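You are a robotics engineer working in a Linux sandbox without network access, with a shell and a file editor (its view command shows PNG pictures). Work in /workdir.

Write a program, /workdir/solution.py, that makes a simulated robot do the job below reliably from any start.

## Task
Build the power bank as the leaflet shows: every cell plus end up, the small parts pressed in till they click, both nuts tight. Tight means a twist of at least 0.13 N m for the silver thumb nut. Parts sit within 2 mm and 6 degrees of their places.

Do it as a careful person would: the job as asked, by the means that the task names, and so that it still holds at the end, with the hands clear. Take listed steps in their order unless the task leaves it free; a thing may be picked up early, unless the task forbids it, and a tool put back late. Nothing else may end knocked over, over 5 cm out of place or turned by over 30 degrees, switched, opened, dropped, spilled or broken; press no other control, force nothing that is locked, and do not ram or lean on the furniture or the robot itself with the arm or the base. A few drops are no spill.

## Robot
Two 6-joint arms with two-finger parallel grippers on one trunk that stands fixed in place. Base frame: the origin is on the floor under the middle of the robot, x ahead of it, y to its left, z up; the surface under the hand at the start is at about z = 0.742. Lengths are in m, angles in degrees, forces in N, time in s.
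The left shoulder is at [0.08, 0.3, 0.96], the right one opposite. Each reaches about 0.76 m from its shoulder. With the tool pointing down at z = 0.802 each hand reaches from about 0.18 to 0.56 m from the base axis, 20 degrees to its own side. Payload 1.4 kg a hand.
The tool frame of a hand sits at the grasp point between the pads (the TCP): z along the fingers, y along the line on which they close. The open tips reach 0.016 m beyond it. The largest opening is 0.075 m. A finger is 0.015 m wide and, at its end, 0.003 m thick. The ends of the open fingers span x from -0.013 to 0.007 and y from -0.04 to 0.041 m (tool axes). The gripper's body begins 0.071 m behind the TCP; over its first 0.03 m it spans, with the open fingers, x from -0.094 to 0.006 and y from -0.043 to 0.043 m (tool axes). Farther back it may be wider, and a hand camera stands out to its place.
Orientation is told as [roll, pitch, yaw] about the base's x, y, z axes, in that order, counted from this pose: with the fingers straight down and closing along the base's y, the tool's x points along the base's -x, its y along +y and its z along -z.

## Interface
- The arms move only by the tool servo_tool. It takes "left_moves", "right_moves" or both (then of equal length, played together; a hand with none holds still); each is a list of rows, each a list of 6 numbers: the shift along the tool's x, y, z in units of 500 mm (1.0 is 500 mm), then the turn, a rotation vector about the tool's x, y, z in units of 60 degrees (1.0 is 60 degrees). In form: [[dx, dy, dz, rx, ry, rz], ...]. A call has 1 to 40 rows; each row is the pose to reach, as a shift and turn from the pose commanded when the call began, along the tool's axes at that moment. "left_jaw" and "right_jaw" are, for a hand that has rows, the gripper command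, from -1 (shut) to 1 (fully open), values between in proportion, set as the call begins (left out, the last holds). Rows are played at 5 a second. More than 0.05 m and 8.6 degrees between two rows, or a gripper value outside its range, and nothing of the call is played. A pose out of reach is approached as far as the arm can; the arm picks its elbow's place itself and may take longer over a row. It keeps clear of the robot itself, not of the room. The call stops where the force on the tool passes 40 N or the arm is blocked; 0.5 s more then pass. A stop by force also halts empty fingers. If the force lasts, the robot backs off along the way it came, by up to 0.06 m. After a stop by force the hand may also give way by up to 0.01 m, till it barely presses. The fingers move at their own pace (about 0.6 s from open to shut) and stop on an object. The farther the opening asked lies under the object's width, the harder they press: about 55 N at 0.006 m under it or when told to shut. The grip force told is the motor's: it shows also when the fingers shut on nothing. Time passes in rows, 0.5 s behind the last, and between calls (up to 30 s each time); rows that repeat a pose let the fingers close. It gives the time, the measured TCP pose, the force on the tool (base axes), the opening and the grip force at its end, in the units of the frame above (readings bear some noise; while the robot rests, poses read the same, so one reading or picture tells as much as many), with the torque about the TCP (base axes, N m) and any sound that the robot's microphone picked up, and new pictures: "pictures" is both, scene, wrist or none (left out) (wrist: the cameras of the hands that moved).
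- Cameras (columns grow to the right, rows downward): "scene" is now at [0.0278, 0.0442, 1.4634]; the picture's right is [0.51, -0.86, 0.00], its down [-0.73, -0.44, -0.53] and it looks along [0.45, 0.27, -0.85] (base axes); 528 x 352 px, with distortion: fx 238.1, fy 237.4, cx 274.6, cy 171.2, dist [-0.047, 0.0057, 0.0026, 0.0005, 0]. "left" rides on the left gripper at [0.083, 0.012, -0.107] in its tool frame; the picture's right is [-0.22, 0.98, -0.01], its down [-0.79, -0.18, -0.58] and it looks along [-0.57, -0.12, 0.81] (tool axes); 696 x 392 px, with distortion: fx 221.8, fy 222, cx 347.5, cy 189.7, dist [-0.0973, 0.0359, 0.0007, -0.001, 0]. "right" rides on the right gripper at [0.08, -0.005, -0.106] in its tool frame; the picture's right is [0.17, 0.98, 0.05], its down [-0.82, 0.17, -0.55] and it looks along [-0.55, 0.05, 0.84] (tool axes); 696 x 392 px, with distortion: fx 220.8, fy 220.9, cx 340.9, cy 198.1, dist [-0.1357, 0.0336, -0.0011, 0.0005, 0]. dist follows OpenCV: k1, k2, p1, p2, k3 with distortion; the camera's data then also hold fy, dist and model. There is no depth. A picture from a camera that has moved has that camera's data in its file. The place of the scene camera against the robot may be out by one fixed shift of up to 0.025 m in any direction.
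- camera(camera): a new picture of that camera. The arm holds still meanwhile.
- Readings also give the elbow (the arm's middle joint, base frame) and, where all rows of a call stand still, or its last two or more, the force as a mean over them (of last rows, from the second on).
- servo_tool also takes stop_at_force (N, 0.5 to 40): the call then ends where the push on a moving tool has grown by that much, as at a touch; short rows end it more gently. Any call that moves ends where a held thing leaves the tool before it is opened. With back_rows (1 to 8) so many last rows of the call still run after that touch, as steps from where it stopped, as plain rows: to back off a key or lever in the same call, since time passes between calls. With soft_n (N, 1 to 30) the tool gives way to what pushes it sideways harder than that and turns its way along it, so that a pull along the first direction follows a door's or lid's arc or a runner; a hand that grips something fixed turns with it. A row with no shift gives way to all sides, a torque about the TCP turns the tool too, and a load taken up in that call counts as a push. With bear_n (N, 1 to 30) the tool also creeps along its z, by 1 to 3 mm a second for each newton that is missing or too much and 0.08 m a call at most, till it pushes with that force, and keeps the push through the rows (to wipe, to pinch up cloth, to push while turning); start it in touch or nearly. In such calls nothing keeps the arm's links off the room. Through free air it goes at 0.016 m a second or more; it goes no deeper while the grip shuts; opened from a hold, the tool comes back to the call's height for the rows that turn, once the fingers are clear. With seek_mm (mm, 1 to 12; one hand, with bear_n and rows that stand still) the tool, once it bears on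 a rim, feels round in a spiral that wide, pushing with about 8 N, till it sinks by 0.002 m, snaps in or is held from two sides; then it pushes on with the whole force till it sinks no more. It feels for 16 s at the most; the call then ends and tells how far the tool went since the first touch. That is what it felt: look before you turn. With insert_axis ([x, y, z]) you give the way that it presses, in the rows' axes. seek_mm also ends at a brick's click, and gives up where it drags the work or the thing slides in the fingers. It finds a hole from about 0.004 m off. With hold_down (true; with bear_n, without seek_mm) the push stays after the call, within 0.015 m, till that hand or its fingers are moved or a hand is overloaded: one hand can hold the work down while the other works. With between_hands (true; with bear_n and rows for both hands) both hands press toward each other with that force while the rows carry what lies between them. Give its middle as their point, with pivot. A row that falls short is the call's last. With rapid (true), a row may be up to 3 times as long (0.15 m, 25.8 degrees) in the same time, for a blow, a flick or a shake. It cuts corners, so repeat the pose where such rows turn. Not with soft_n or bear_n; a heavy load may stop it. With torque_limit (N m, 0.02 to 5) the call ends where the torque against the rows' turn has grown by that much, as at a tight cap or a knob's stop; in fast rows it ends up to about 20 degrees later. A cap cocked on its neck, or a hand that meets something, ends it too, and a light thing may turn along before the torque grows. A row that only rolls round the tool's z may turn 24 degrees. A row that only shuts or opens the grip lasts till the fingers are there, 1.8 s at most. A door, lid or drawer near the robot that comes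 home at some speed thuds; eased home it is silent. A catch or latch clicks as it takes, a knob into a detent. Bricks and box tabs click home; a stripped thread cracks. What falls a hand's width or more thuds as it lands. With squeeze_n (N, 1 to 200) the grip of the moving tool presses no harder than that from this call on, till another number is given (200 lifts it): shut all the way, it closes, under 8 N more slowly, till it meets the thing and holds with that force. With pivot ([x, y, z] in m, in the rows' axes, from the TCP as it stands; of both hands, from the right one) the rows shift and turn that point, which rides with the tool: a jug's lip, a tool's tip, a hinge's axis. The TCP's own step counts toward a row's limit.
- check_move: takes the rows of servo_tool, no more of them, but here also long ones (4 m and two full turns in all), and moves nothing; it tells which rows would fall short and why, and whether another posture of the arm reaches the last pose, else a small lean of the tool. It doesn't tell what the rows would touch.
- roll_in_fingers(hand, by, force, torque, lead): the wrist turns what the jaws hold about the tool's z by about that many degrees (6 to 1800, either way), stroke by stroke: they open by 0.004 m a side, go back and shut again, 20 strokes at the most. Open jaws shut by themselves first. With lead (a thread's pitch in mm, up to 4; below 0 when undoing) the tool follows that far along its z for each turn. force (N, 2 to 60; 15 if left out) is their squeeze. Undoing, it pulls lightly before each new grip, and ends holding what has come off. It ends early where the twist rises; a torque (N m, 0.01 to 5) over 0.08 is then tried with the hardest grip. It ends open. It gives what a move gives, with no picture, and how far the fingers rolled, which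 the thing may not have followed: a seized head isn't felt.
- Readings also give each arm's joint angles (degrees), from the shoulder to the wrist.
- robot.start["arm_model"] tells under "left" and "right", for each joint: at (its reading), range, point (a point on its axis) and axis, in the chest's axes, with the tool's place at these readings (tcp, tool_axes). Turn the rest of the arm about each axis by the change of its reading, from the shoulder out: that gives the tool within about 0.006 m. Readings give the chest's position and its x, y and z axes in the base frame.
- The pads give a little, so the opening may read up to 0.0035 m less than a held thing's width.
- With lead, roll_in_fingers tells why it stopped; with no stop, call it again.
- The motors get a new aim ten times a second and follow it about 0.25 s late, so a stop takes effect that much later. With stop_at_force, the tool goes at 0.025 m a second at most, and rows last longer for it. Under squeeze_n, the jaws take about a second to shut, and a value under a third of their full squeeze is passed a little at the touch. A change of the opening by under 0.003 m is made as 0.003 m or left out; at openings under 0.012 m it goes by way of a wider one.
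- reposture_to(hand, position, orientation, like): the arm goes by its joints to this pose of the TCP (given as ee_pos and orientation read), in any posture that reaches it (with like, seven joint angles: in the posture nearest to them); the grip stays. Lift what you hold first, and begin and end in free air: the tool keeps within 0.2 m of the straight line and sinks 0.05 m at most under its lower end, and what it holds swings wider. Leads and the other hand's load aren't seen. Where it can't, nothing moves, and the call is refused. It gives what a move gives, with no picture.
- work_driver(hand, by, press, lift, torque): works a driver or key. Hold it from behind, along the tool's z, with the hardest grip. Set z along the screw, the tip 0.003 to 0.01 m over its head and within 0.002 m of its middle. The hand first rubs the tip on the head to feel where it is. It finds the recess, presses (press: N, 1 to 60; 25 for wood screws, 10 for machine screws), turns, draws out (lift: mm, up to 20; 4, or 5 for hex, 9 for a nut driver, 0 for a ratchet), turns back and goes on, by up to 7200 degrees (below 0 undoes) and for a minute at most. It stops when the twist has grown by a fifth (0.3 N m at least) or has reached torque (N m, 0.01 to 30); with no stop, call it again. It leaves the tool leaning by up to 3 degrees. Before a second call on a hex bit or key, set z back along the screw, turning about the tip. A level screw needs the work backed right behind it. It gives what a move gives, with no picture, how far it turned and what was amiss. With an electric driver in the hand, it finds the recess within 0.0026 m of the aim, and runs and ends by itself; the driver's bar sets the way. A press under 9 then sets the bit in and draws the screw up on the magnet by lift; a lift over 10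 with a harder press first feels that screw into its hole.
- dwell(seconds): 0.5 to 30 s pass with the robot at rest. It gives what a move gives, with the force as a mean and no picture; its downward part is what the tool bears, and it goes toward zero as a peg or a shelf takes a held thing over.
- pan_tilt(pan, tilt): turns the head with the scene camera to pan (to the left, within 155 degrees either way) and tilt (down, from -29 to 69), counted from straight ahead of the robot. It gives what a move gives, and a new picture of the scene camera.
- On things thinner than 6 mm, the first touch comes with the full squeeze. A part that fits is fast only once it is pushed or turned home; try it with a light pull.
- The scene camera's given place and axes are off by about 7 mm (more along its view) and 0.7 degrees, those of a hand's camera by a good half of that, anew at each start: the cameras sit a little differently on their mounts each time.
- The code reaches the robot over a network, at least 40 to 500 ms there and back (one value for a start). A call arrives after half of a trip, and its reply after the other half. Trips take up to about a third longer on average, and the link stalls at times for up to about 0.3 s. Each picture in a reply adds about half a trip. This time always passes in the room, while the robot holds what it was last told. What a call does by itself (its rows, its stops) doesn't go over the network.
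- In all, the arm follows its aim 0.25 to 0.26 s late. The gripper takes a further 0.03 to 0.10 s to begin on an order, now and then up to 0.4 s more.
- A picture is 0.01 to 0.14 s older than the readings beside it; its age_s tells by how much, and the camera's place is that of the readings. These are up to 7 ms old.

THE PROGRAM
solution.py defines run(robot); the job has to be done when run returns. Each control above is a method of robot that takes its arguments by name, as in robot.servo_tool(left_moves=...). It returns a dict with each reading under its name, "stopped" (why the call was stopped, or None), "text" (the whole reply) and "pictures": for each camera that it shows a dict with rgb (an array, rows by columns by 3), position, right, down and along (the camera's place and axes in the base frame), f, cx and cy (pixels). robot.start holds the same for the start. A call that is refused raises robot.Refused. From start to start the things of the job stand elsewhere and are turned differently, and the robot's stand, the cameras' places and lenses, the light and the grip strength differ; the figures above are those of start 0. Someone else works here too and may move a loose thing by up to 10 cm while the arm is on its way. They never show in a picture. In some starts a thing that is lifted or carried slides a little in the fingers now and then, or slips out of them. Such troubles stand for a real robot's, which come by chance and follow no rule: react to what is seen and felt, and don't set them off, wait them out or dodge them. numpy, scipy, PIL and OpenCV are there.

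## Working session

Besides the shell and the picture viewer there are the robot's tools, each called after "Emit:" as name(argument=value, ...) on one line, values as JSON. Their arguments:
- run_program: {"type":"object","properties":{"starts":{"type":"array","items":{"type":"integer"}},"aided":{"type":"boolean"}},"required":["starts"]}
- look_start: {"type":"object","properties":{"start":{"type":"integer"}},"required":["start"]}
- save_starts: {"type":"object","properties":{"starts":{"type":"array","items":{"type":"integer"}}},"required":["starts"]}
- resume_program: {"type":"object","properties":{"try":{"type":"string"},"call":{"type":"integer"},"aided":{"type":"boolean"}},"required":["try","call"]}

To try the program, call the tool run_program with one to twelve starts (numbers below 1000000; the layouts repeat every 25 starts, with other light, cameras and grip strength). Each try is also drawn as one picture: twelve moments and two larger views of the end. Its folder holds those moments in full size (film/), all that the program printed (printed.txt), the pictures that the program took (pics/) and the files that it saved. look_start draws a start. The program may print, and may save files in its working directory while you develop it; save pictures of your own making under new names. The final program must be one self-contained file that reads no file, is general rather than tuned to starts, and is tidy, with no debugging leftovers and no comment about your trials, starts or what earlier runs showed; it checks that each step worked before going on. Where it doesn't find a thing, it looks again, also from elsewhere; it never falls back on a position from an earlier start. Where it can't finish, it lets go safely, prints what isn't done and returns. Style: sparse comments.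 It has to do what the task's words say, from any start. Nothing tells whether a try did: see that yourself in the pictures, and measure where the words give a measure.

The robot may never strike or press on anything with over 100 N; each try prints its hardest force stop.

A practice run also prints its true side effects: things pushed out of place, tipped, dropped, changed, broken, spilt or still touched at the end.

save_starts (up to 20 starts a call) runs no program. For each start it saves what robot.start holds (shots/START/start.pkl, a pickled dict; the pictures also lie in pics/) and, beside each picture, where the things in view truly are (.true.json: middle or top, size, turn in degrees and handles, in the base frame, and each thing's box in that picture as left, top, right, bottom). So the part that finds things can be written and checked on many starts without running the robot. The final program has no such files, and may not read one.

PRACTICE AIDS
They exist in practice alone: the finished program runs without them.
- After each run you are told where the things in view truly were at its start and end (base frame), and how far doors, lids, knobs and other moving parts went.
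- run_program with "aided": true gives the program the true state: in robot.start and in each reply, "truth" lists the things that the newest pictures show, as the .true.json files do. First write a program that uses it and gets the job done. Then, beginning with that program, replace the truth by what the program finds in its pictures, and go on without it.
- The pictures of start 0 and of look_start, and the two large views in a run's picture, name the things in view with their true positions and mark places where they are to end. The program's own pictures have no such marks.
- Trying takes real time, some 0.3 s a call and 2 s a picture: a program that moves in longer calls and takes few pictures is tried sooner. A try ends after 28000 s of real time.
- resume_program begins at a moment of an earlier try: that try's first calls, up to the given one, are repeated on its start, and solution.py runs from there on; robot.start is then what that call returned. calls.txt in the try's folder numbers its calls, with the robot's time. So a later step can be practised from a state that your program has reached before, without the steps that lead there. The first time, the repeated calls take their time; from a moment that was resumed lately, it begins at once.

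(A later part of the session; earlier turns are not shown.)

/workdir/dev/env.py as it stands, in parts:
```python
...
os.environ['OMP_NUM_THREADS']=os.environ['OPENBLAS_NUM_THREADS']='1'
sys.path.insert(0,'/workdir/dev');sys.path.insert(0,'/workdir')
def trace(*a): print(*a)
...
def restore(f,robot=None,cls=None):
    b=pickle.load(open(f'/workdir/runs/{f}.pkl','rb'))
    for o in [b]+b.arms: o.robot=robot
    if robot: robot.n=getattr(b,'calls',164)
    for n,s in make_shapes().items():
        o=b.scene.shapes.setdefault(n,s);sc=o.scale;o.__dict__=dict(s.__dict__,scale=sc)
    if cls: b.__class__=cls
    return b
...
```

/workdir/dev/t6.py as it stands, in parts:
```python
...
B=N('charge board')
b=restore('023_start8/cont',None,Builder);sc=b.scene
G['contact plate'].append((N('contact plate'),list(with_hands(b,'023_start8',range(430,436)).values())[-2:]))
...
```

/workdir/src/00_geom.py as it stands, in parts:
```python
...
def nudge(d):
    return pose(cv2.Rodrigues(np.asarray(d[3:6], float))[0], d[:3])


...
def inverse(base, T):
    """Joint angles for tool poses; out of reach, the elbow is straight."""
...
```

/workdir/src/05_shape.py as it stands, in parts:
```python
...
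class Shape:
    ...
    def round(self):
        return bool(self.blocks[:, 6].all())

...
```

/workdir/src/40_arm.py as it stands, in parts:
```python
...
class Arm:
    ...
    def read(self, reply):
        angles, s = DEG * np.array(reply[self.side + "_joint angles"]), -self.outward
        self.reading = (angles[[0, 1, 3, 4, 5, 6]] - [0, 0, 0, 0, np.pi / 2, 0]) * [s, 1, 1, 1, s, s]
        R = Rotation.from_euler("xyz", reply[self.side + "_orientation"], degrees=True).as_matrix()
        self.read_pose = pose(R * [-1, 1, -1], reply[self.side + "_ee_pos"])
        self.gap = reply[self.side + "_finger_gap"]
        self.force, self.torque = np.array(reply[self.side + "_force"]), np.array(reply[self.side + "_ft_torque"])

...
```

Emit:
resume_program(try="031_start8", call=522, aided=true)

```text
start 8: the program crashed; ended at 1083 s after 63 calls; force stops 0; side effects: pb usb is still touched; picture: runs/032_start8/film.png
truly, at the start (base frame, m): pink round cell middle [0.51, 0.075, 0.782], turned -61.0 degrees; pink round cell middle [0.47, 0.046, 0.782], turned 116.0 degrees; pink round cell middle [0.481, 0.116, 0.782], turned -127.0 degrees; pink round cell middle [0.43, 0.017, 0.782], turned 120.0 degrees; green round cell middle [0.551, 0.105, 0.782], turned 103.0 degrees; green round cell middle [0.4, 0.057, 0.782], turned 96.0 degrees; green round cell middle [0.661, 0.178, 0.777], turned -135.0 degrees; green round cell middle [0.441, 0.086, 0.782], turned -55.0 degrees; teal case sleeve middle [0.647, 0.036, 0.78], turned -39.0 degrees; yellow contact plate middle [0.448, -0.35, 0.758], turned 30.0 degrees; black top plate middle [0.598, -0.185, 0.759], turned -141.0 degrees; blue charge board middle [0.4, -0.287, 0.758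], turned -132.0 degrees; white port block middle [0.27, -0.231, 0.752], turned 150.0 degrees; square lamp chip middle [0.331, -0.384, 0.758], turned 53.0 degrees; silver thumb nut middle [0.374, 0.0, 0.751], turned 23.0 degrees; silver thumb nut middle [0.391, -0.139, 0.751], turned 63.0 degrees
truly, at the end (base frame, m): pink round cell middle [0.483, -0.152, 0.789], turned -52.0 degrees; pink round cell middle [0.496, -0.136, 0.789], turned 153.0 degrees; pink round cell middle [0.47, -0.169, 0.789], turned -141.0 degrees; pink round cell middle [0.51, -0.119, 0.789], turned 108.0 degrees; green round cell middle [0.467, -0.14, 0.789], turned 1.0 degrees; green round cell middle [0.493, -0.106, 0.789], turned 91.0 degrees; green round cell middle [0.454, -0.156, 0.789], turned 152.0 degrees; green round cell middle [0.48, -0.123, 0.789], turned -75.0 degrees; teal case sleeve middle [0.647, 0.036, 0.78], turned -39.0 degrees; yellow contact plate middle [0.482, -0.139, 0.824], turned -128.0 degrees; black top plate middle [0.598, -0.185, 0.759], turned -141.0 degrees; blue charge board middle [0.482, -0.139, 0.829], turned -128.0 degrees; white port block middle [0.465, -0.161, 0.838], turned -130.0 degrees; square lamp chip middle [0.483, -0.137, 0.832], turned 53.0 degrees; silver thumb nut middle [0.374, 0.0, 0.751], turned 23.0 degrees; silver thumb nut middle [0.391, -0.139, 0.751], turned 63.0 degrees
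  seen [-0.5 -0.6  0.4] 0.97 93
  gap 16.799999999999997 17.8
[331 -384 758 z755-761 T0 y52]
    above [-1.5 -1.1  3. ] [-7.2  6.9  0.2] [ 0.3 -0.1  0.9]
    down [-2.6 -0.7  0.3] [-7.1  7.3  0.2] [-4.4  1.4  1.2]
    slid [0.4 1.  0.5] [-6.6  6.8  0.4] [-5.4 -0.3  1.2]
    level [1.6 1.6 1.5] [-0.1 -0.3  0.2] [-1.4  0.2  3.7]
    rest [1.2 1.  1.1] [-0.2 -0.3  0.4] [ 1.2 -0.6  5.3]
(1, 1) [ 0.6  0.2  1.6  0.1 -1.2  0.3] [482 -135 833 z829-837 T4 y52]
   press 8 [-1.4 -0.4  8.6] 
   press 15 [ 1.5  1.4 16. ] snap
  inspect lamp chip [ 0.8  0.3 -0.2 -0.7 -1.6  1.3] 0.57 0.79 [-1.8 -0.5 77.1]
[482 -135 832 z829-835 T0 y52]
SAVED lamp call 554
  seen [0.1 0.8 0.2] 0.91 1
  gap 15.0 15.8
[270 -231 752 z745-760 T0 y151]
    above [-0.5 -1.5  3.6] [-4.   8.1 -0. ] [-0.7 -4.9 -0.6]
    down [-0.9 -3.7 -0.6] [-4.6  8.2 -0. ] [-1.6 -8.2 -0.1]
    slid [ 2.8 -1.5 -0.6] [-4.3  7.6 -0.6] [-1.9 -3.   1.4]
    level [5.  0.9 1.5] [ 0.2 -0.  -0.7] [0.1 3.8 1.6]
    rest [5.  0.6 1.6] [ 0.4 -0.6 -0.4] [-0.2 -3.1  5.3]
(1, 1) [ 4.9  0.6  0.7  0.6  0.5 -0.1] [464 -159 838 z830-846 T2 y-130]
   press 8 [-0.8 -0.5 10.7] 
   press 15 [-2.7  2.7 15.6] 
   press 21 [-2.4  3.3 21.6] 
   press 27 [-4.5  5.8 27.8] 
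STOP stopped in row 6 (left hand): the arm was blocked; the commanded pose is now the measured one
Traceback (most recent call last):
  File "solution.py", line 17, in run
    if b.push(a,t.middle,gap=0,squeeze_n=50): break
       ~~~~~~^^^^^^^^^^^^^^^^^^^^^^^^^^^^^^^
  File "/workdir/src/60_grasp.py", line 267, in push
    self.follow(arm, np.linspace(arm.aim, arm.aim_for(q) + arm.yielding(q, spot, extra - force * UP), 6), **options)
    ~~~~~~~~~~~^^^^^^^^^^^^^^^^^^^^^^^^^^^^^^^^^^^^^^^^^^^^^^^^^^^^^^^^^^^^^^^^^^^^^^^^^^^^^^^^^^^^^^^^^^^^^^^^^^^^^
  File "/workdir/src/50_rig.py", line 148, in follow
    raise Trouble(stopped)
env.Trouble: stopped in row 6 (left hand): the arm was blocked; the commanded pose is now the measured one
```

View /workdir/v/a.png

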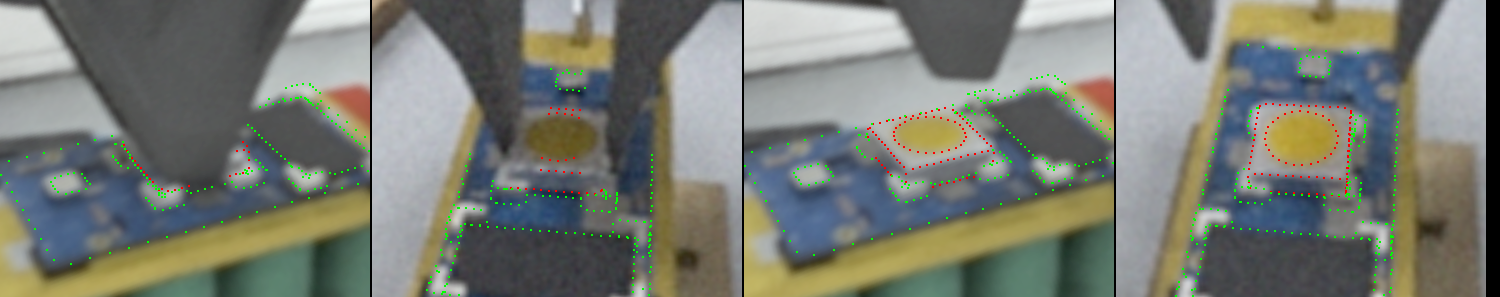

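```bash
cd /workdir && python - <<'E'
import json,numpy as np
np.set_printoptions(precision=2,suppress=True,linewidth=200)
k=0
for l in open('runs/027_start8/log.jsonl'):
    d=json.loads(l)
    if d['n']>642 and d['call']=='servo_tool' and k<12:
        k+=1;m=d['kw'].get('right_moves');print(d['n'],len(m or []),d['right_joint angles'],d['right_ee_pos'],[x[55:] for x in d['text'].split('\n') if 'reach' in x])
for l in list(open('runs/032_start8/log.jsonl'))[-5:]:
    d=json.loads(l);print(d['n'],d['time'],np.array(d['kw']['left_moves'][-1])*np.repeat([500,60],3),d['left_joint angles'],d['left_force'])
E
```

```text
643 0 [13.4, 38.2, 0.0, 66.4, 79.1, 89.5, 89.5] [0.4577, -0.159, 0.9241] []
644 0 [13.4, 38.2, 0.0, 66.4, 79.1, 89.5, 89.5] [0.4577, -0.159, 0.9241] []
645 31 [39.6, 77.5, 0.0, 27.3, 25.3, 137.2, 33.3] [0.638, 0.0406, 0.852] []
647 25 [39.9, 74.9, 0.0, 33.0, 18.0, 137.7, 33.0] [0.6429, 0.0475, 0.8616] []
649 18 [39.6, 75.4, 0.0, 40.4, 11.0, 137.5, 33.1] [0.6387, 0.0412, 0.822] []
651 17 [39.6, 77.7, 0.0, 38.0, 12.0, 137.6, 33.2] [0.6391, 0.0411, 0.8108] []
653 17 [39.6, 77.1, 0.0, 37.6, 12.5, 137.5, 32.8] [0.6403, 0.0421, 0.8184] []
655 17 [39.6, 78.1, 0.0, 37.0, 12.4, 137.4, 33.1] [0.6399, 0.0424, 0.8108] []
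657 17 [39.6, 77.7, 0.0, 37.3, 12.5, 137.6, 33.0] [0.6403, 0.0414, 0.8133] []
659 9 [39.6, 77.7, 0.0, 36.6, 13.1, 137.7, 33.1] [0.6406, 0.0419, 0.8163] []
660 2 [39.6, 77.7, 0.0, 36.6, 13.2, 137.7, 33.1] [0.6406, 0.0418, 0.8163] []
662 40 [39.5, 75.5, 0.0, 15.9, 34.9, 137.5, 33.0] [0.6405, 0.0411, 0.9305] ['an: row 8 (row 8: the arm is stretched; short by 0.007 m and 0.0 degrees)']
581 1075.7 [24.68  0.03  8.12 -0.13  3.42  0.41] [49.5, 50.5, 0.0, 71.4, 11.7, 96.1, 8.1] [-0.8, -0.5, 10.7]
582 1077.5 [44.92  2.3  12.76 -0.41  6.94  0.81] [49.7, 50.6, 0.0, 71.9, 11.3, 96.1, 8.1] [-2.7, 2.7, 15.6]
583 1079.3 [53.85  5.07 14.28 -0.92  8.79  0.99] [49.7, 50.6, 0.0, 72.5, 11.4, 95.9, 8.0] [-2.4, 3.3, 21.6]
584 1081.0 [52.01  5.99 15.44 -1.13  8.87  0.94] [49.6, 51.3, 0.0, 72.6, 11.5, 96.0, 7.9] [-4.5, 5.8, 27.8]
585 1083.3 [51.52  4.27 15.81 -0.91  9.24  1.01] [49.7, 49.4, 0.0, 74.9, 7.0, 96.1, 8.2] [-3.6, 6.1, 1.1]
```

```bash
cd /workdir && python - <<'E'
import sys; sys.path.insert(0,'/workdir/dev')
from env import *
import json
np.set_printoptions(precision=1)
for st,run,lo,hi in(('030_start8/board','031_start8',511,522),('023_start8/cont','027_start8',490,503),):
    b=restore(st,None,Builder);a=b.arms[1];c=a.command
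    for l in list(open(f'runs/{run}/log.jsonl'))[1:]:
        d=json.loads(l);m=d['kw'].get('right_moves')
        if m:
            c=c@nudge(np.array(m[-1])*np.repeat([.5,60*DEG],3));a.read(d)
            if lo<=d['n']<=hi: print(d['n'],(inverse(a.base,c)-a.reading)/DEG,(c-a.read_pose)[:3,3]/MM,a.force)
E
```

```text
511 [ 0.1 -0.  -0.2  0.2 -0.1  0.2] [-0.4  0.5  1. ] [ 0.9  0.1 -0.5]
513 [ 0.1  0.9 -0.2  0.1  0.   0.3] [-1.4  0.2 -6.1] [-6.  -1.6  1.3]
514 [-0.   2.6  1.4 -0.3  1.3  0.2] [-11.   -7.3 -25.9] [-0.2 -1.2  7.8]
515 [-0.2  4.1  2.5 -0.   3.2  0.1] [-19.8 -16.4 -42. ] [ 0.1  0.1 13.5]
516 [-0.1  5.7  3.1  0.2  4.5  0.2] [-27.8 -22.2 -56.1] [-0.1  0.3 16.9]
517 [-0.2  7.7  4.5 -0.3  5.9  0.2] [-39.9 -30.5 -74.6] [-2.2 -0.9 23.5]
518 [-0.2  9.8  5.3  1.5  7.7 -0.1] [-59.1 -41.7 -87.2] [-1.4 -0.7 29. ]
519 [ 0.1  0.6  0.1 -0.1  0.2  0.2] [-1.3 -0.6 -5.2] [-2.  -0.7  2.5]
520 [ 0.1 -1.  -0.7  0.5  0.  -0.1] [ 2.2  1.  10.3] [-1.4 -0.4 -2.1]
491 [-0.2  0.8  0.1 -0.3 -0.   0.1] [-0.6 -1.2 -6.2] [ 0.   0.5 -0.2]
492 [-0.1  2.5  1.4 -0.6  1.4  0.1] [ -9.1  -7.3 -25.9] [-4.  -1.7  7.1]
493 [-0.1  4.5  3.3  1.8  3.1 -0.4] [-33.3 -19.4 -45.9] [ 2.2  1.4 14.4]
494 [ 0.   5.7  3.6  0.4  3.8 -0. ] [-32.5 -20.1 -57.1] [ 0.1 -0.3 17.8]
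495 [ 0.1  7.7  4.4  0.4  5.6 -0. ] [-42.4 -28.5 -73.4] [ 1.3  0.  23.6]
496 [-0.2  9.1  5.4 -0.6  7.4  0.2] [-48.1 -37.2 -86.3] [-1.1 -0.4 29. ]
497 [-0.1  0.6  0.2 -0.4  0.6  0.2] [-0.3 -2.2 -6.3] [3.9 0.4 3.4]
498 [ 0.1 -0.8 -1.1  0.8  0.1  0. ] [ 2.6  1.2 10.7] [ 0.9  0.3 -1.9]
501 [-0.1  0.6  0.5 -0.4  0.1 -0.1] [-3.3 -0.2 -4.2] [0.3 0.4 1.1]
503 [-0.1 -0.3  0.3 -0.2  0.1  0.3] [ 0.1 -0.6  0.6] [ 0.3 -1.  -0.7]
```

```bash
cd /workdir && python - <<'E'
import sys; sys.path.insert(0,'/workdir/dev')
from env import *
import json
np.set_printoptions(precision=1)
for st,run,lo,hi in(('023_start8/cont','027_start8',636,666),):
    b=restore(st,None,Builder);a=b.arms[1];c=a.command
    for l in list(open(f'runs/{run}/log.jsonl'))[1:]:
        d=json.loads(l);m=d['kw'].get('right_moves')
        if m:
            Q=np.array([inverse(a.base,c@nudge(np.array(r)*np.repeat([.5,60*DEG],3))) for r in m])/DEG
            c=c@nudge(np.array(m[-1])*np.repeat([.5,60*DEG],3));a.read(d)
            if lo<=d['n']<=hi: print(d['n'],(inverse(a.base,c)-a.reading)/DEG,(c-a.read_pose)[:3,3]/MM,Q[:,2].min().round(1))
            if d['n']==662: print(Q[:,2])
print(a.calibration.values[:6]/DEG)
E
```

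```text
636 [-0.2  7.9  4.8 -8.8  4.3  0.7] [ -6.8 -16.3 -78.7] 82.0
637 [-0.3 11.   5.8 -6.7  6.1  0.2] [-31.1 -27.9 -99.7] 82.0
638 [-0.2 12.3  5.8 -8.4  7.8  0.8] [ -29.7  -32.4 -110.7] 84.0
639 [-0.   3.4  3.3 -5.8  0.1 -0.2] [ -0.4  -0.7 -38.7] 79.7
640 [ 0.1  0.   5.8 -6.6  0.2 -0.1] [  1.4   0.  -25.9] 72.2
645 [-0.1 -0.5  7.2 -8.  -0.1 -0.2] [  1.2   0.2 -23.4] 28.7
647 [-0.2  2.7  3.9 -5.7 -0.1 -0.1] [ -1.9  -3.1 -43.1] 29.9
649 [-0.1  4.7 -0.2 -3.4 -0.1 -0.3] [ -1.5  -3.1 -42.4] 37.6
651 [-0.1  3.8  0.2 -3.7 -0.1 -0.5] [ -1.   -2.6 -35.8] 36.3
653 [-0.1  4.5  0.2 -4.  -0.  -0.2] [ -1.6  -2.9 -41.9] 35.8
655 [-0.1  3.8  0.5 -3.9  0.1 -0.4] [ -1.   -3.1 -36.2] 35.5
657 [-0.1  4.1  0.2 -4.1 -0.  -0.4] [ -1.1  -2.2 -37.4] 35.5
659 [-0.1  4.1  0.9 -4.7 -0.1 -0.5] [ -1.4  -2.7 -40.4] 37.5
660 [-0.1  4.1  0.9 -4.8 -0.1 -0.5] [ -1.4  -2.6 -40.4] 37.5
662 [-24.7 -57.4  92.1 -39.6 -69.9 -42.6] [-102.1 -156.7   27.2] 29.4
[ 37.1  36.7  36.2  35.7  35.1  34.   32.3  29.4  32.6  35.4  38.4  40.8  43.2  45.6  48.   50.4  52.8  55.2  57.6  60.   62.4  64.8  67.2  69.6  72.   74.4  76.8  79.2  81.6  84.   86.4  88.8  91.2
  93.6  96.   98.4 100.8 103.2 105.6 108. ]
663 [-35.1 -44.5  64.1 -15.6 -82.2 -40.7] [-114.5 -215.8   31.6] 110.4
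666 [ -8.9 -51.5  97.4 -61.7 -38.9 -26.8] [-104.5  -87.7   31.8] 70.7
[-0.9  0.4  0.3  0.7 -0.3 -1.8]
```

```bash
cd /workdir && wc -l src/*.py dev/*.py && cat src/00_geom.py src/02_calib.py src/05_shape.py
```

```text
   165 src/00_geom.py
    34 src/02_calib.py
   256 src/05_shape.py
   151 src/10_view.py
   214 src/20_map.py
   160 src/25_fit.py
   195 src/30_scene.py
   123 src/40_arm.py
   203 src/50_rig.py
   273 src/60_grasp.py
    51 src/70_job.py
    14 dev/an1.py
    11 dev/an2.py
    29 dev/an3.py
    17 dev/an4.py
    28 dev/an5.py
     7 dev/an6.py
    18 dev/an7.py
    31 dev/data.py
    11 dev/ed.py
   126 dev/env.py
    38 dev/fake.py
    80 dev/lib0.py
    17 dev/rec.py
    38 dev/refit.py
    66 dev/sfm.py
    62 dev/sfm2.py
    27 dev/survey_old.py
     8 dev/t1.py
    15 dev/t2.py
     5 dev/t3.py
    22 dev/t4.py
    10 dev/t5.py
    24 dev/t6.py
  2529 total
"""Builds the power bank with two arms, guided by the hand cameras."""
import collections
import functools
import heapq
import itertools

import cv2
import numpy as np
import scipy.sparse as sparse
from scipy import linalg
from scipy.spatial import cKDTree
from scipy.spatial.transform import Rotation

cv2.setNumThreads(1)

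MM = 0.001
DEG = np.pi / 180
UP = np.array([0.0, 0.0, 1.0])
TABLE_GUESS = 0.742
RANDOM = np.random.default_rng(0)


class Trouble(Exception):
    """A step did not work out."""


# ---------------------------------------------------------------- geometry

def rot(axis, angle):
    angle = np.asarray(angle, float)
    i, j = (axis + 1) % 3, (axis + 2) % 3
    R = np.zeros(angle.shape + (3, 3))
    R[..., axis, axis] = 1
    R[..., i, i] = R[..., j, j] = np.cos(angle)
    R[..., j, i] = np.sin(angle)
    R[..., i, j] = -np.sin(angle)
    return R


def pose(R=np.eye(3), p=(0, 0, 0)):
    R, p = np.asarray(R), np.asarray(p)
    T = np.zeros(np.broadcast_shapes(R.shape[:-2], p.shape[:-1]) + (4, 4))
    T[..., :3, :3], T[..., :3, 3], T[..., 3, 3] = R, p, 1
    return T


def shift(x=0.0, y=0.0, z=0.0):
    return pose(p=(x, y, z))


def spin(axis, angle):
    return pose(rot(axis, angle))


def inv(T):
    R = np.swapaxes(T[..., :3, :3], -1, -2)
    return pose(R, -(R @ T[..., :3, 3:])[..., 0])


def apply(T, points):
    points = np.asarray(points, float)
    if T.ndim == 2:
        return points @ T[:3, :3].T + T[:3, 3]
    return points @ np.swapaxes(T[..., :3, :3], -1, -2) + T[..., None, :3, 3]


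def nudge(d):
    return pose(cv2.Rodrigues(np.asarray(d[3:6], float))[0], d[:3])


def offset(A, B):
    """Shift and rotation vector that lead from pose A to pose B, in A's axes."""
    D = inv(A) @ B
    return np.r_[D[:3, 3], Rotation.from_matrix(D[:3, :3]).as_rotvec()]


def about(point, R):
    return pose(R, point - R @ point)


def skew(v):
    S = np.zeros(v.shape[:-1] + (3, 3))
    S[..., 2, 1], S[..., 0, 2], S[..., 1, 0] = v[..., 0], v[..., 1], v[..., 2]
    return S - np.swapaxes(S, -1, -2)


def norm(v):
    return np.sqrt((np.asarray(v) ** 2).sum(-1))


def unit(v):
    return v / (norm(v)[..., None] + 1e-12)


def wrap(angle, period=2 * np.pi):
    return (angle + period / 2) % period - period / 2


def heading(T):
    return np.arctan2(T[1, 0], T[0, 0])


def tool_axes(yaw, tilt, roll=0.0):
    """Fingers down, leaned by tilt away from the camera towards the direction yaw."""
    return rot(2, yaw) @ rot(0, roll) @ rot(1, np.pi - np.asarray(tilt))


# ---------------------------------------------------------------- arm kinematics

UPPER, FORE, CRANK = 0.264, np.hypot(0.245, 0.06), np.arctan2(0.06, 0.245)
SHOULDER, WRIST = 0.02, 0.074
HAND = np.array([0.044, 0.0, 0.1663])


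def chain(base, q):
    """Tool pose, and a point and the axis of every joint."""
    Z = rot(2, q[0])
    slopes = q[1], q[1] + q[2] - CRANK, q[1] + q[2] + q[3]
    points = [base, base + SHOULDER * Z[:, 0]]
    for length, slope in zip((UPPER, FORE, WRIST), slopes):
        points.append(points[-1] + length * (np.sin(slope) * Z[:, 0] + np.cos(slope) * UP))
    W = Z @ rot(1, slopes[2]) @ rot(0, q[4])
    R = W @ rot(2, q[5])
    axes = [UP, Z[:, 1], Z[:, 1], Z[:, 1], W[:, 0], W[:, 2]]
    return pose(R, points[-1] + R @ HAND), np.array(points + points[-1:]), np.array(axes)


def forward(base, q):
    return chain(base, q)[0]


def jacobian(base, q, point=None):
    T, points, axes = chain(base, q)
    return np.c_[np.cross(axes, (T[:3, 3] if point is None else point) - points), axes].T


def inverse(base, T):
    """Joint angles for tool poses; out of reach, the elbow is straight."""
    R = T[..., :3, :3]
    W = T[..., :3, 3] - R @ HAND - base
    q1 = np.arctan2(W[..., 1], W[..., 0])
    M = rot(2, -q1) @ R
    q5 = -np.arcsin(np.clip(M[..., 1, 2], -1, 1))
    q6 = np.arctan2(M[..., 1, 0], M[..., 1, 1])
    slope = np.arctan2(M[..., 0, 2], M[..., 2, 2]) % (2 * np.pi)
    r = np.hypot(W[..., 0], W[..., 1]) - SHOULDER - WRIST * np.sin(slope)
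    z = W[..., 2] - WRIST * np.cos(slope)
    c = (r * r + z * z - UPPER ** 2 - FORE ** 2) / (2 * UPPER * FORE)
    bend = np.arccos(np.clip(c, -1, 1))
    q2 = np.arctan2(r, z) - np.arctan2(FORE * np.sin(bend), UPPER + FORE * np.cos(bend))
    return np.stack([q1, q2, bend + CRANK, slope - q2 - bend - CRANK, q5, q6], -1)


def joint_room(q):
    low, high = DEG * np.array([[-100, -60, 22, -88, -88, -118], [100, 118, 154, 88, 88, 118]])
    return (np.minimum(q - low, high - q) * [1, 1, 0.5, 1, 1, 1]).min(-1)


def gravity_torque(base, q):
    T, P, axes = chain(base, q)
    centres = np.array([(P[1] + P[2]) / 2, (P[2] + P[3]) / 2, P[4], P[4] + 0.03 * axes[5],
                        apply(T, [-0.035, 0, -0.09])])
    weights = -9.81 * np.array([1.47, 0.98, 0.47, 0.4, 0.7]) * (np.arange(1, 6) >= np.arange(6)[:, None])
    levers = weights @ centres - weights.sum(1)[:, None] * P
    return (np.cross(levers, UP) * axes).sum(1)


class Calibration:
    """Where a hand and its camera truly are for given joint readings."""

    PLAY = DEG * np.array([0.12, 0.05, 0.05, 0.08, 0.1, 0.1])
    FLOOR = np.diag(np.repeat([0.3 * MM, 0.04 * DEG], 3) ** 2)

    def __init__(self, base, mount):
        self.base, self.given_mount = base, mount
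        # Per joint: offset, sag per newton metre, backlash. Then the camera's place on its bracket.
        self.prior = DEG * np.r_[np.zeros(6), 0, 0.05, 0.05, 0.2, 0.3, 0.3, np.zeros(3), 0.1, 0.08, 0.05, np.zeros(6)]
        self.spread = np.r_[DEG * np.r_[np.full(6, 3.0), np.repeat([0.03, 0.2], 3), np.repeat([0.01, 0.1], 3)],
                            np.repeat([3.5 * MM, 0.25 * DEG], 3)]
        self.values, self.cov = self.prior.copy(), np.diag(self.spread ** 2)
        self.last_lesson, self.white, self.stand = np.zeros(6), np.full(3, 150.0), np.eye(4)

    @property
    def mount(self):
        return self.given_mount @ nudge(self.values[18:])

    def causes(self, q):
        load = gravity_torque(self.base, q + self.values[:6])
        return np.c_[np.eye(6), np.diag(load), np.diag(np.tanh(load / [1, 1, 1, 0.05, 0.05, 0.02]))]

    def error(self, q):
        return self.causes(q) @ self.values[:18]

    def camera(self, q):
        """The camera's pose, its derivative by the values, and its scatter."""
        true = q + self.error(q)
        T = forward(self.base, true) @ self.mount
        J = np.kron(np.eye(2), T[:3, :3].T) @ jacobian(self.base, true, T[:3, 3])
        return self.stand @ T, np.c_[J @ self.causes(q), np.eye(6)], (J * self.PLAY ** 2) @ J.T + self.FLOOR


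# ---------------------------------------------------------------- shapes

def corners(low, high):
    return np.array(list(itertools.product(*zip(low, high))))


def compass(count):
    angles = np.arange(count) * 2 * np.pi / count
    return np.c_[np.cos(angles), np.sin(angles), 0 * angles]


FACES = np.r_[compass(16), [UP, -UP]]


class Shape:
    """Edges, coloured spots and solid blocks of a part, given in millimetres about its underside."""

    def __init__(self, name):
        self.name, self.scale = name, MM
        self.edges, self.spots, self.blocks = np.zeros((0, 8)), {}, np.zeros((0, 7))
        self.tags = []  # dev

    def rim(self, z, w, h=None, r=0.0, at=(0, 0), weight=1.0):
        """A level rectangle with rounded corners, or a circle where only w is given."""
        h, r = (w, w / 2) if h is None else (h, r)
        step = np.clip((w + h) / 30, 1.5, 3.5)
        for k in range(4):
            a, b = np.roll([w / 2 - r, h / 2 - r], k)
            side, bend = ((np.arange(n) + 0.5) / max(n, 1) for n in (int(2 * b / step), round(r * np.pi / 2 / step)))
            angle, y = np.r_[0 * side, bend * np.pi / 2], np.r_[(2 * side - 1) * (b - 0.5), 0 * bend + b]
            out = np.c_[np.cos(angle), np.sin(angle), 0 * y] @ rot(2, k * np.pi / 2).T
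            points = np.c_[0 * y + a, y, 0 * y] @ rot(2, k * np.pi / 2).T + r * out + (*at, z)
            self.edges = np.r_[self.edges, np.c_[points, np.cross(UP, out), 0 * y, 0 * y + weight]]
        self.tags += [("rim", z, w, h, *at)] * (len(self.edges) - len(self.tags))  # dev
        return self

    def line(self, a, b, radius=0.0, weight=1.0):
        """A straight edge, or both outlines of a rod."""
        a, b = np.array(a, float), np.array(b, float)
        count = int(np.clip(norm(b - a) / 1.5, 2, 16))
        points = a + (b - a) * ((np.arange(count) + 0.5) / count)[:, None]
        for side in {radius, -radius}:
            self.edges = np.r_[self.edges, np.c_[points, np.tile([*unit(b - a), side, weight], (count, 1))]]
        self.tags += [("line", *a.tolist(), *b.tolist(), radius)] * (len(self.edges) - len(self.tags))  # dev
        return self

    def solid(self, low, high, w, h=None, at=(0, 0)):
        block = [*at, (low + high) / 2, w / 2, (h or w) / 2, (high - low) / 2, 0 if h else w / 2]
        self.blocks = np.r_[self.blocks, [block]]
        return self

    def block(self, low, high, w, h=None, at=(0, 0), weights=(1.0, 0.5, 0.5)):
        """A box or a cylinder; the weights tell how plain its top, sides and bottom are to see."""
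        top, sides, bottom = weights
        self.solid(low, high, w, h, at).rim(high, w, h, at=at, weight=top).rim(low, w, h, at=at, weight=bottom)
        for x, y in at + (corners((-w, -h), (w, h)) / 2 if h else np.zeros((1, 2))):
            self.line((x, y, low), (x, y, high), 0 if h else w / 2, sides)
        return self

    def slab(self, low, high, w, h, at=(0, 0)):
        """A thin box that shows by its outline alone; a weight below zero counts on the far side only."""
        return self.solid(low, high, w, h, at).rim(high, w, h, at=at, weight=-1).rim(low, w, h, at=at)

    def guides(self, low, high, w, h, length, wall, at=(0, 0)):
        for x, y in corners((-0.5, -0.5), (0.5, 0.5)):
            a, b, back = at[0] + x * (w + 1 + wall), at[1] + y * (h + 1 + wall), length - wall
            self.slab(low, high, length, wall, (a - back * x, b)).slab(low, high, wall, length, (a, b - back * y))
        return self

    def paint(self, colour, xs, ys, zs):
        self.spots[colour] = np.r_[self.spots.get(colour, np.zeros((0, 3))), list(itertools.product(xs, ys, zs))]
        return self

    @property
    def round(self):
        return bool(self.blocks[:, 6].all())

    def box(self):
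        return np.array([(self.blocks[:, :3] - self.blocks[:, 3:6]).min(0), (self.blocks[:, :3] + self.blocks[:, 3:6]).max(0)])

    def bounds(self):
        return self.box * self.scale

    def balls(self):
        points = self.edges[self.edges[:, 6] == 0, :3] * self.scale
        return np.c_[points, 0 * points[:, 0]][::len(points) // 150 + 1]

    def planes(self, T):
        blocks = self.blocks * self.scale
        round_by = blocks[:, 6:] * (1 - abs(FACES).sum(1))
        normals = FACES @ T[:3, :3].T
        depth = apply(T, blocks[:, :3]) @ normals.T + blocks[:, 3:6] @ abs(FACES).T + round_by
        return np.concatenate([np.broadcast_to(normals, depth.shape + (3,)), depth[..., None]], -1)

    def spots_seen(self, T, eye):
        """The spots of each colour, without those on faces that are turned away."""
        planes, seen = self.planes(T) - [0, 0, 0, 0.3 * MM], {}
        for colour, points in self.spots.items():
            world = apply(T, points * self.scale)
            seen[colour] = points[(self.distance(T, world) < -0.6 * MM) | ~hidden(eye, world, planes)] * self.scale
        return {colour: points for colour, points in seen.items() if len(points)}

    def distance(self, T, points):
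        blocks = self.blocks * self.scale
        d = abs(apply(inv(T), points)[..., None, :] - blocks[:, :3]) - blocks[:, 3:6]
        x, y = d[..., 0] + blocks[:, 6], d[..., 1] + blocks[:, 6]
        flat = np.hypot(np.maximum(x, 0), np.maximum(y, 0)) + np.minimum(np.maximum(x, y), 0) - blocks[:, 6]
        outside = np.hypot(np.maximum(flat, 0), np.maximum(d[..., 2], 0))
        return (outside + np.minimum(np.maximum(flat, d[..., 2]), 0)).min(-1)


STUDS = (-49.0, 0.0), (49.0, 0.0)
POCKETS = [(x, y) for y in (10.5, -10.5) for x in (-31.5, -10.5, 10.5, 31.5)]
BUTTON_AT, LAMP_AT, PORT_AT = (-26.0, 0.0), (-2.0, 0.0), (24.0, 0.0)
PARTS = {"pink cell": 4, "green cell": 4, "sleeve": 1, "contact plate": 1, "top plate": 1, "charge board": 1,
         "lamp chip": 1, "port block": 1, "button": 1, "nut": 2, "dome": 1}


def make_shapes():
    shapes = {name: Shape(name) for name in ("holder", "rack", *PARTS)}
    holder = shapes["holder"].block(19, 22, 111, 48.6, weights=(1, 0, 0)).block(0, 19, 115.6, 54, weights=(0.3, 0, 0.7))
    holder.block(-6.7, -1, 164.6, 92, weights=(0.7, 0, 0.7))
    holder.line((-20, -27.5, 9.6), (20, -27.5, 9.6)).line((-20, -27.4, 15.8), (20, -27.4, 15.8))
    holder.paint("yellow", (-15, -5, 5, 15), [-27.5], [13]).paint("black", range(-42, 43, 21), (-19, 0, 19), [22])
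    holder.paint("wood", (-74, 74), (-38, -12, 12, 38), [-1]).paint("wood", (-25, 0, 25), [-38], [-1])
    for at in POCKETS:
        holder.rim(22, 18.2, 18.2, 6.2, at)
    for at in STUDS:
        holder.block(22, 99, 4, at=at, weights=(0, 1, 0))
        holder.solid(0, 7, 23, 10, (1.11 * at[0], -33)).solid(0, 7, 9, 40, (1.3 * at[0], -10))
    rack = shapes["rack"].block(0, 17, 196, 98, weights=(1, 0, 1))
    rack.paint("wood", (-92, -50, 0, 50, 92), (-43, 0, 43), [17])
    for at in itertools.product((-75, -25, 25, 75), (-25, 25)):
        rack.rim(17, 20, 20, 7, at)
    for colour in ("pink", "green"):
        cell = shapes[colour + " cell"].block(0, 64, 18, weights=(0, 1, 1)).rim(65, 7.5).rim(64.8, 15.3)
        cell.paint(colour, [0], [0], range(8, 55, 6)).paint("white", (-4, 4), (-4, 4), [65])
    plate = shapes["contact plate"].slab(0, 4, 106, 44.2).guides(4, 6, 70, 36, 8.4, 1.2).line((42.2, -21, 4), (42.2, 21, 4))
    plate.paint("yellow", (-42, -20, 0, 20, 36), (-18, 0, 18), [3]).paint("red", [48], (-17, -12, -7, 7, 12, 17), [4])
    for side, at in zip((-1, 1), STUDS):
        plate.rim(4, 5, at=at).rim(4, 80.5, 8.5, at=(0, 10.5 * side))
    board = shapes["charge board"].slab(1.3, 2.6, 69.8, 35.8).solid(0, 1.3, 60, 28)
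    board.solid(2.6, 5.7, 6, 6, BUTTON_AT).rim(5.7, 6.2, 6.2, at=BUTTON_AT)
    board.paint("black", (-6, 2), (-4, 4), [3]).paint("black", (21, 27), (-10, 0, 10), [3])
    board.paint("blue", (-32, -17), (-10, 10), [2.8]).paint("blue", (-12, -2, 8), (-15.5, 15.5), [2.8])
    for at, size in (LAMP_AT, np.array([18, 18])), (PORT_AT, np.array([16.3, 30.2])):
        board.rim(3, *size, at=at).guides(2.6, 4.6, *size, 6.4, 2, at)
        board.paint("white", *(at + (size / 2 + 1.4) * [[-1], [1]]).T, [4.6])
    chip = shapes["lamp chip"].block(0, 5, 18, 18, weights=(1, 0.2, 0.4)).rim(5.6, 13.7)
    chip.paint("yellow", (-3, 0, 3), (-3, 0, 3), [5.5])
    port = shapes["port block"].block(0, 14.8, 16, 29.8)
    port.paint("white", (-5, 0, 5), (-12.5, 0, 12.5), [15]).paint("dim", (-3.5, 0, 3.5), (-7, 7), [15])
    for y in (-7.1, 7.1):
        port.rim(15.2, 12.6, 5.6, at=(0, y))
    sleeve = shapes["sleeve"].rim(70, 116, 54).rim(70, 112, 49.6, weight=0.5).rim(0, 116, 54)
    for x, y in corners((-57.6, -26.6), (57.6, 26.6)):
        sleeve.line((x, y, 0), (x, y, 70))
    for side in (-1, 1):
        sleeve.solid(0, 70, 114, 2, (0, 26 * side)).solid(0, 70, 2, 52, (57 * side, 0))
    sleeve.paint("teal", (-50, -17, 17, 50), (-26, 26), (10, 35, 60))
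    top = shapes["top plate"].block(0, 6, 116.1, 54.1, weights=(1, 0, 1))
    top.rim(6, 7.5, at=BUTTON_AT).rim(6, 20.3, at=LAMP_AT).rim(6, 19.2, 33.4, at=PORT_AT)
    top.paint("black", (-52, -38, -24, 40, 52), (-21, -10, 10, 21), [4])
    for at in STUDS:
        top.rim(6, 4.8, at=at)
    nut = shapes["nut"].block(3, 12.5, 19.8, weights=(1, 0.3, 0.3)).block(0, 3, 12, weights=(0, 0.2, 0.3))
    nut.rim(13, 4.7, weight=2).rim(0, 4.7, weight=2)
    nut.paint("white", (-4.5, 4.5), (-4.5, 4.5), (3, 12.5)).paint("dim", [0], [0], (0, 13))
    button = shapes["button"].block(6, 14, 12.3, weights=(1, 1, 0.7)).block(0, 6, 7.2, weights=(0, 1, 1))
    button.paint("red", (-3, 0, 3), (-3, 0, 3), [10])
    dome = shapes["dome"].block(6, 13.2, 25.8, weights=(1, 0.3, 0.5)).block(0, 6, 19.4, weights=(0, 0.3, 0.3))
    dome.solid(13.2, 15.5, 10).paint("white", (-6, 0, 6), (-6, 0, 6), [12])
    return shapes


class Thing:
    def __init__(self, shape, T):
        self.shape, self.T, self.cov, self.rating = shape, T, None, 1.0

    def __repr__(self):
        return self.shape.name

    @property
    def middle(self):
        return apply(self.T, np.add(*self.shape.bounds()) / 2)

    @property
    def radius(self):
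        return norm(np.subtract(*self.shape.bounds())) / 2

    def doubt(self, flat, height, tilt, turn):
        """Sets how far the pose may be off, in millimetres and degrees about the vertical."""
        R = np.kron(np.eye(2), self.T[:3, :3])
        self.cov = R.T @ np.diag(np.r_[MM * np.array([flat, flat, height]), DEG * np.array([tilt, tilt, turn])] ** 2) @ R
        return self


# Sections through a finger along the tool's z: z, back x, front x, thickness.
FINGER = MM * np.array([[14.2, -6.5, 6.5, 3], [0, -20, 6.5, 5], [-21, -40, 6.5, 10], [-31, -50, 6.5, 13],
                        [-44, -70, 6.5, 17], [-52, -92, 6.5, 19], [-72, -92, 6.5, 20]])
PALM = MM * np.array([[[-96, -45, -105], [8, 45, -70]], [[-75, -45, -72], [-10, 45, -60]],
                      [[-80, -36, -200], [-8, 36, -105]]])


def hand_hulls(gap):
    """The palm and the fingers as six-sided solids, each given by its corners."""
    hulls = [corners(*box)[[0, 2, 4, 6, 1, 3, 5, 7]] for box in PALM]
    for side in (-1, 1):
        rings = [corners((back, side * gap / 2, z), (front, side * (gap / 2 + thick), z))[::2]
                 for z, back, front, thick in FINGER]
        hulls += [np.r_[a, b] for a, b in zip(rings, rings[1:])]
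    return np.array(hulls)


def cover(hull, spacing, radius):
    """Balls spread over the faces of a six-sided solid."""
    grid = hull.reshape(2, 2, 2, 3)
    for _ in range(3):
        grid = np.linspace(*grid, int(norm(grid[1] - grid[0]).max() / spacing) + 2, axis=2)
    outer = np.ones(grid.shape[:3], bool)
    outer[1:-1, 1:-1, 1:-1] = False
    return np.c_[grid[outer], np.full(outer.sum(), radius)]


CAMERA_BALLS = cover(corners((-0.021, -0.021, -0.03), (0.021, 0.021, 0)), 15 * MM, 6 * MM)


@functools.lru_cache
def gripper_balls(gap):
    spacings = MM * np.array([20, 20, 25] + 2 * [4, 7, 12, 14, 16, 18])
    balls = [cover(hull, spacing, 0.4 * spacing - 1.6 * MM) for hull, spacing in zip(hand_hulls(gap), spacings)]
    return np.concatenate(balls + [[(0.02, 0, -0.135, 0.03), (0.06, 0, -0.135, 0.03)]])


def moved(T, balls):
    return np.c_[apply(T, balls[:, :3]), balls[:, 3]]


def hull_planes(hulls):
    a, b, c = hulls[:, [[0, 4, 0, 2, 0, 1], [1, 5, 1, 3, 2, 3], [2, 6, 4, 6, 4, 5]]].swapaxes(0, 1)
    normals = unit(np.cross(b - a, c - a))
    normals *= np.sign(((a - hulls.mean(1, keepdims=True)) * normals).sum(-1, keepdims=True))
    return np.tile(np.concatenate([normals, (normals * a).sum(-1, keepdims=True)], -1), (1, 3, 1))


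def hidden(eye, points, planes):
    """Which points lie behind one of the convex solids."""
    if not len(planes):
        return np.zeros(len(points), bool)
    inside = planes[..., 3] - np.einsum("nk,spk->nsp", points, planes[..., :3], optimize=True)
    slope = inside - (planes[..., 3] - planes[..., :3] @ eye)
    cut = inside / np.where(slope == 0, 1e-12, slope)
    return (np.where(slope < 0, cut, 0).max(-1) < np.minimum(np.where(slope < 0, 1, cut).min(-1), 1)).any(-1)
```

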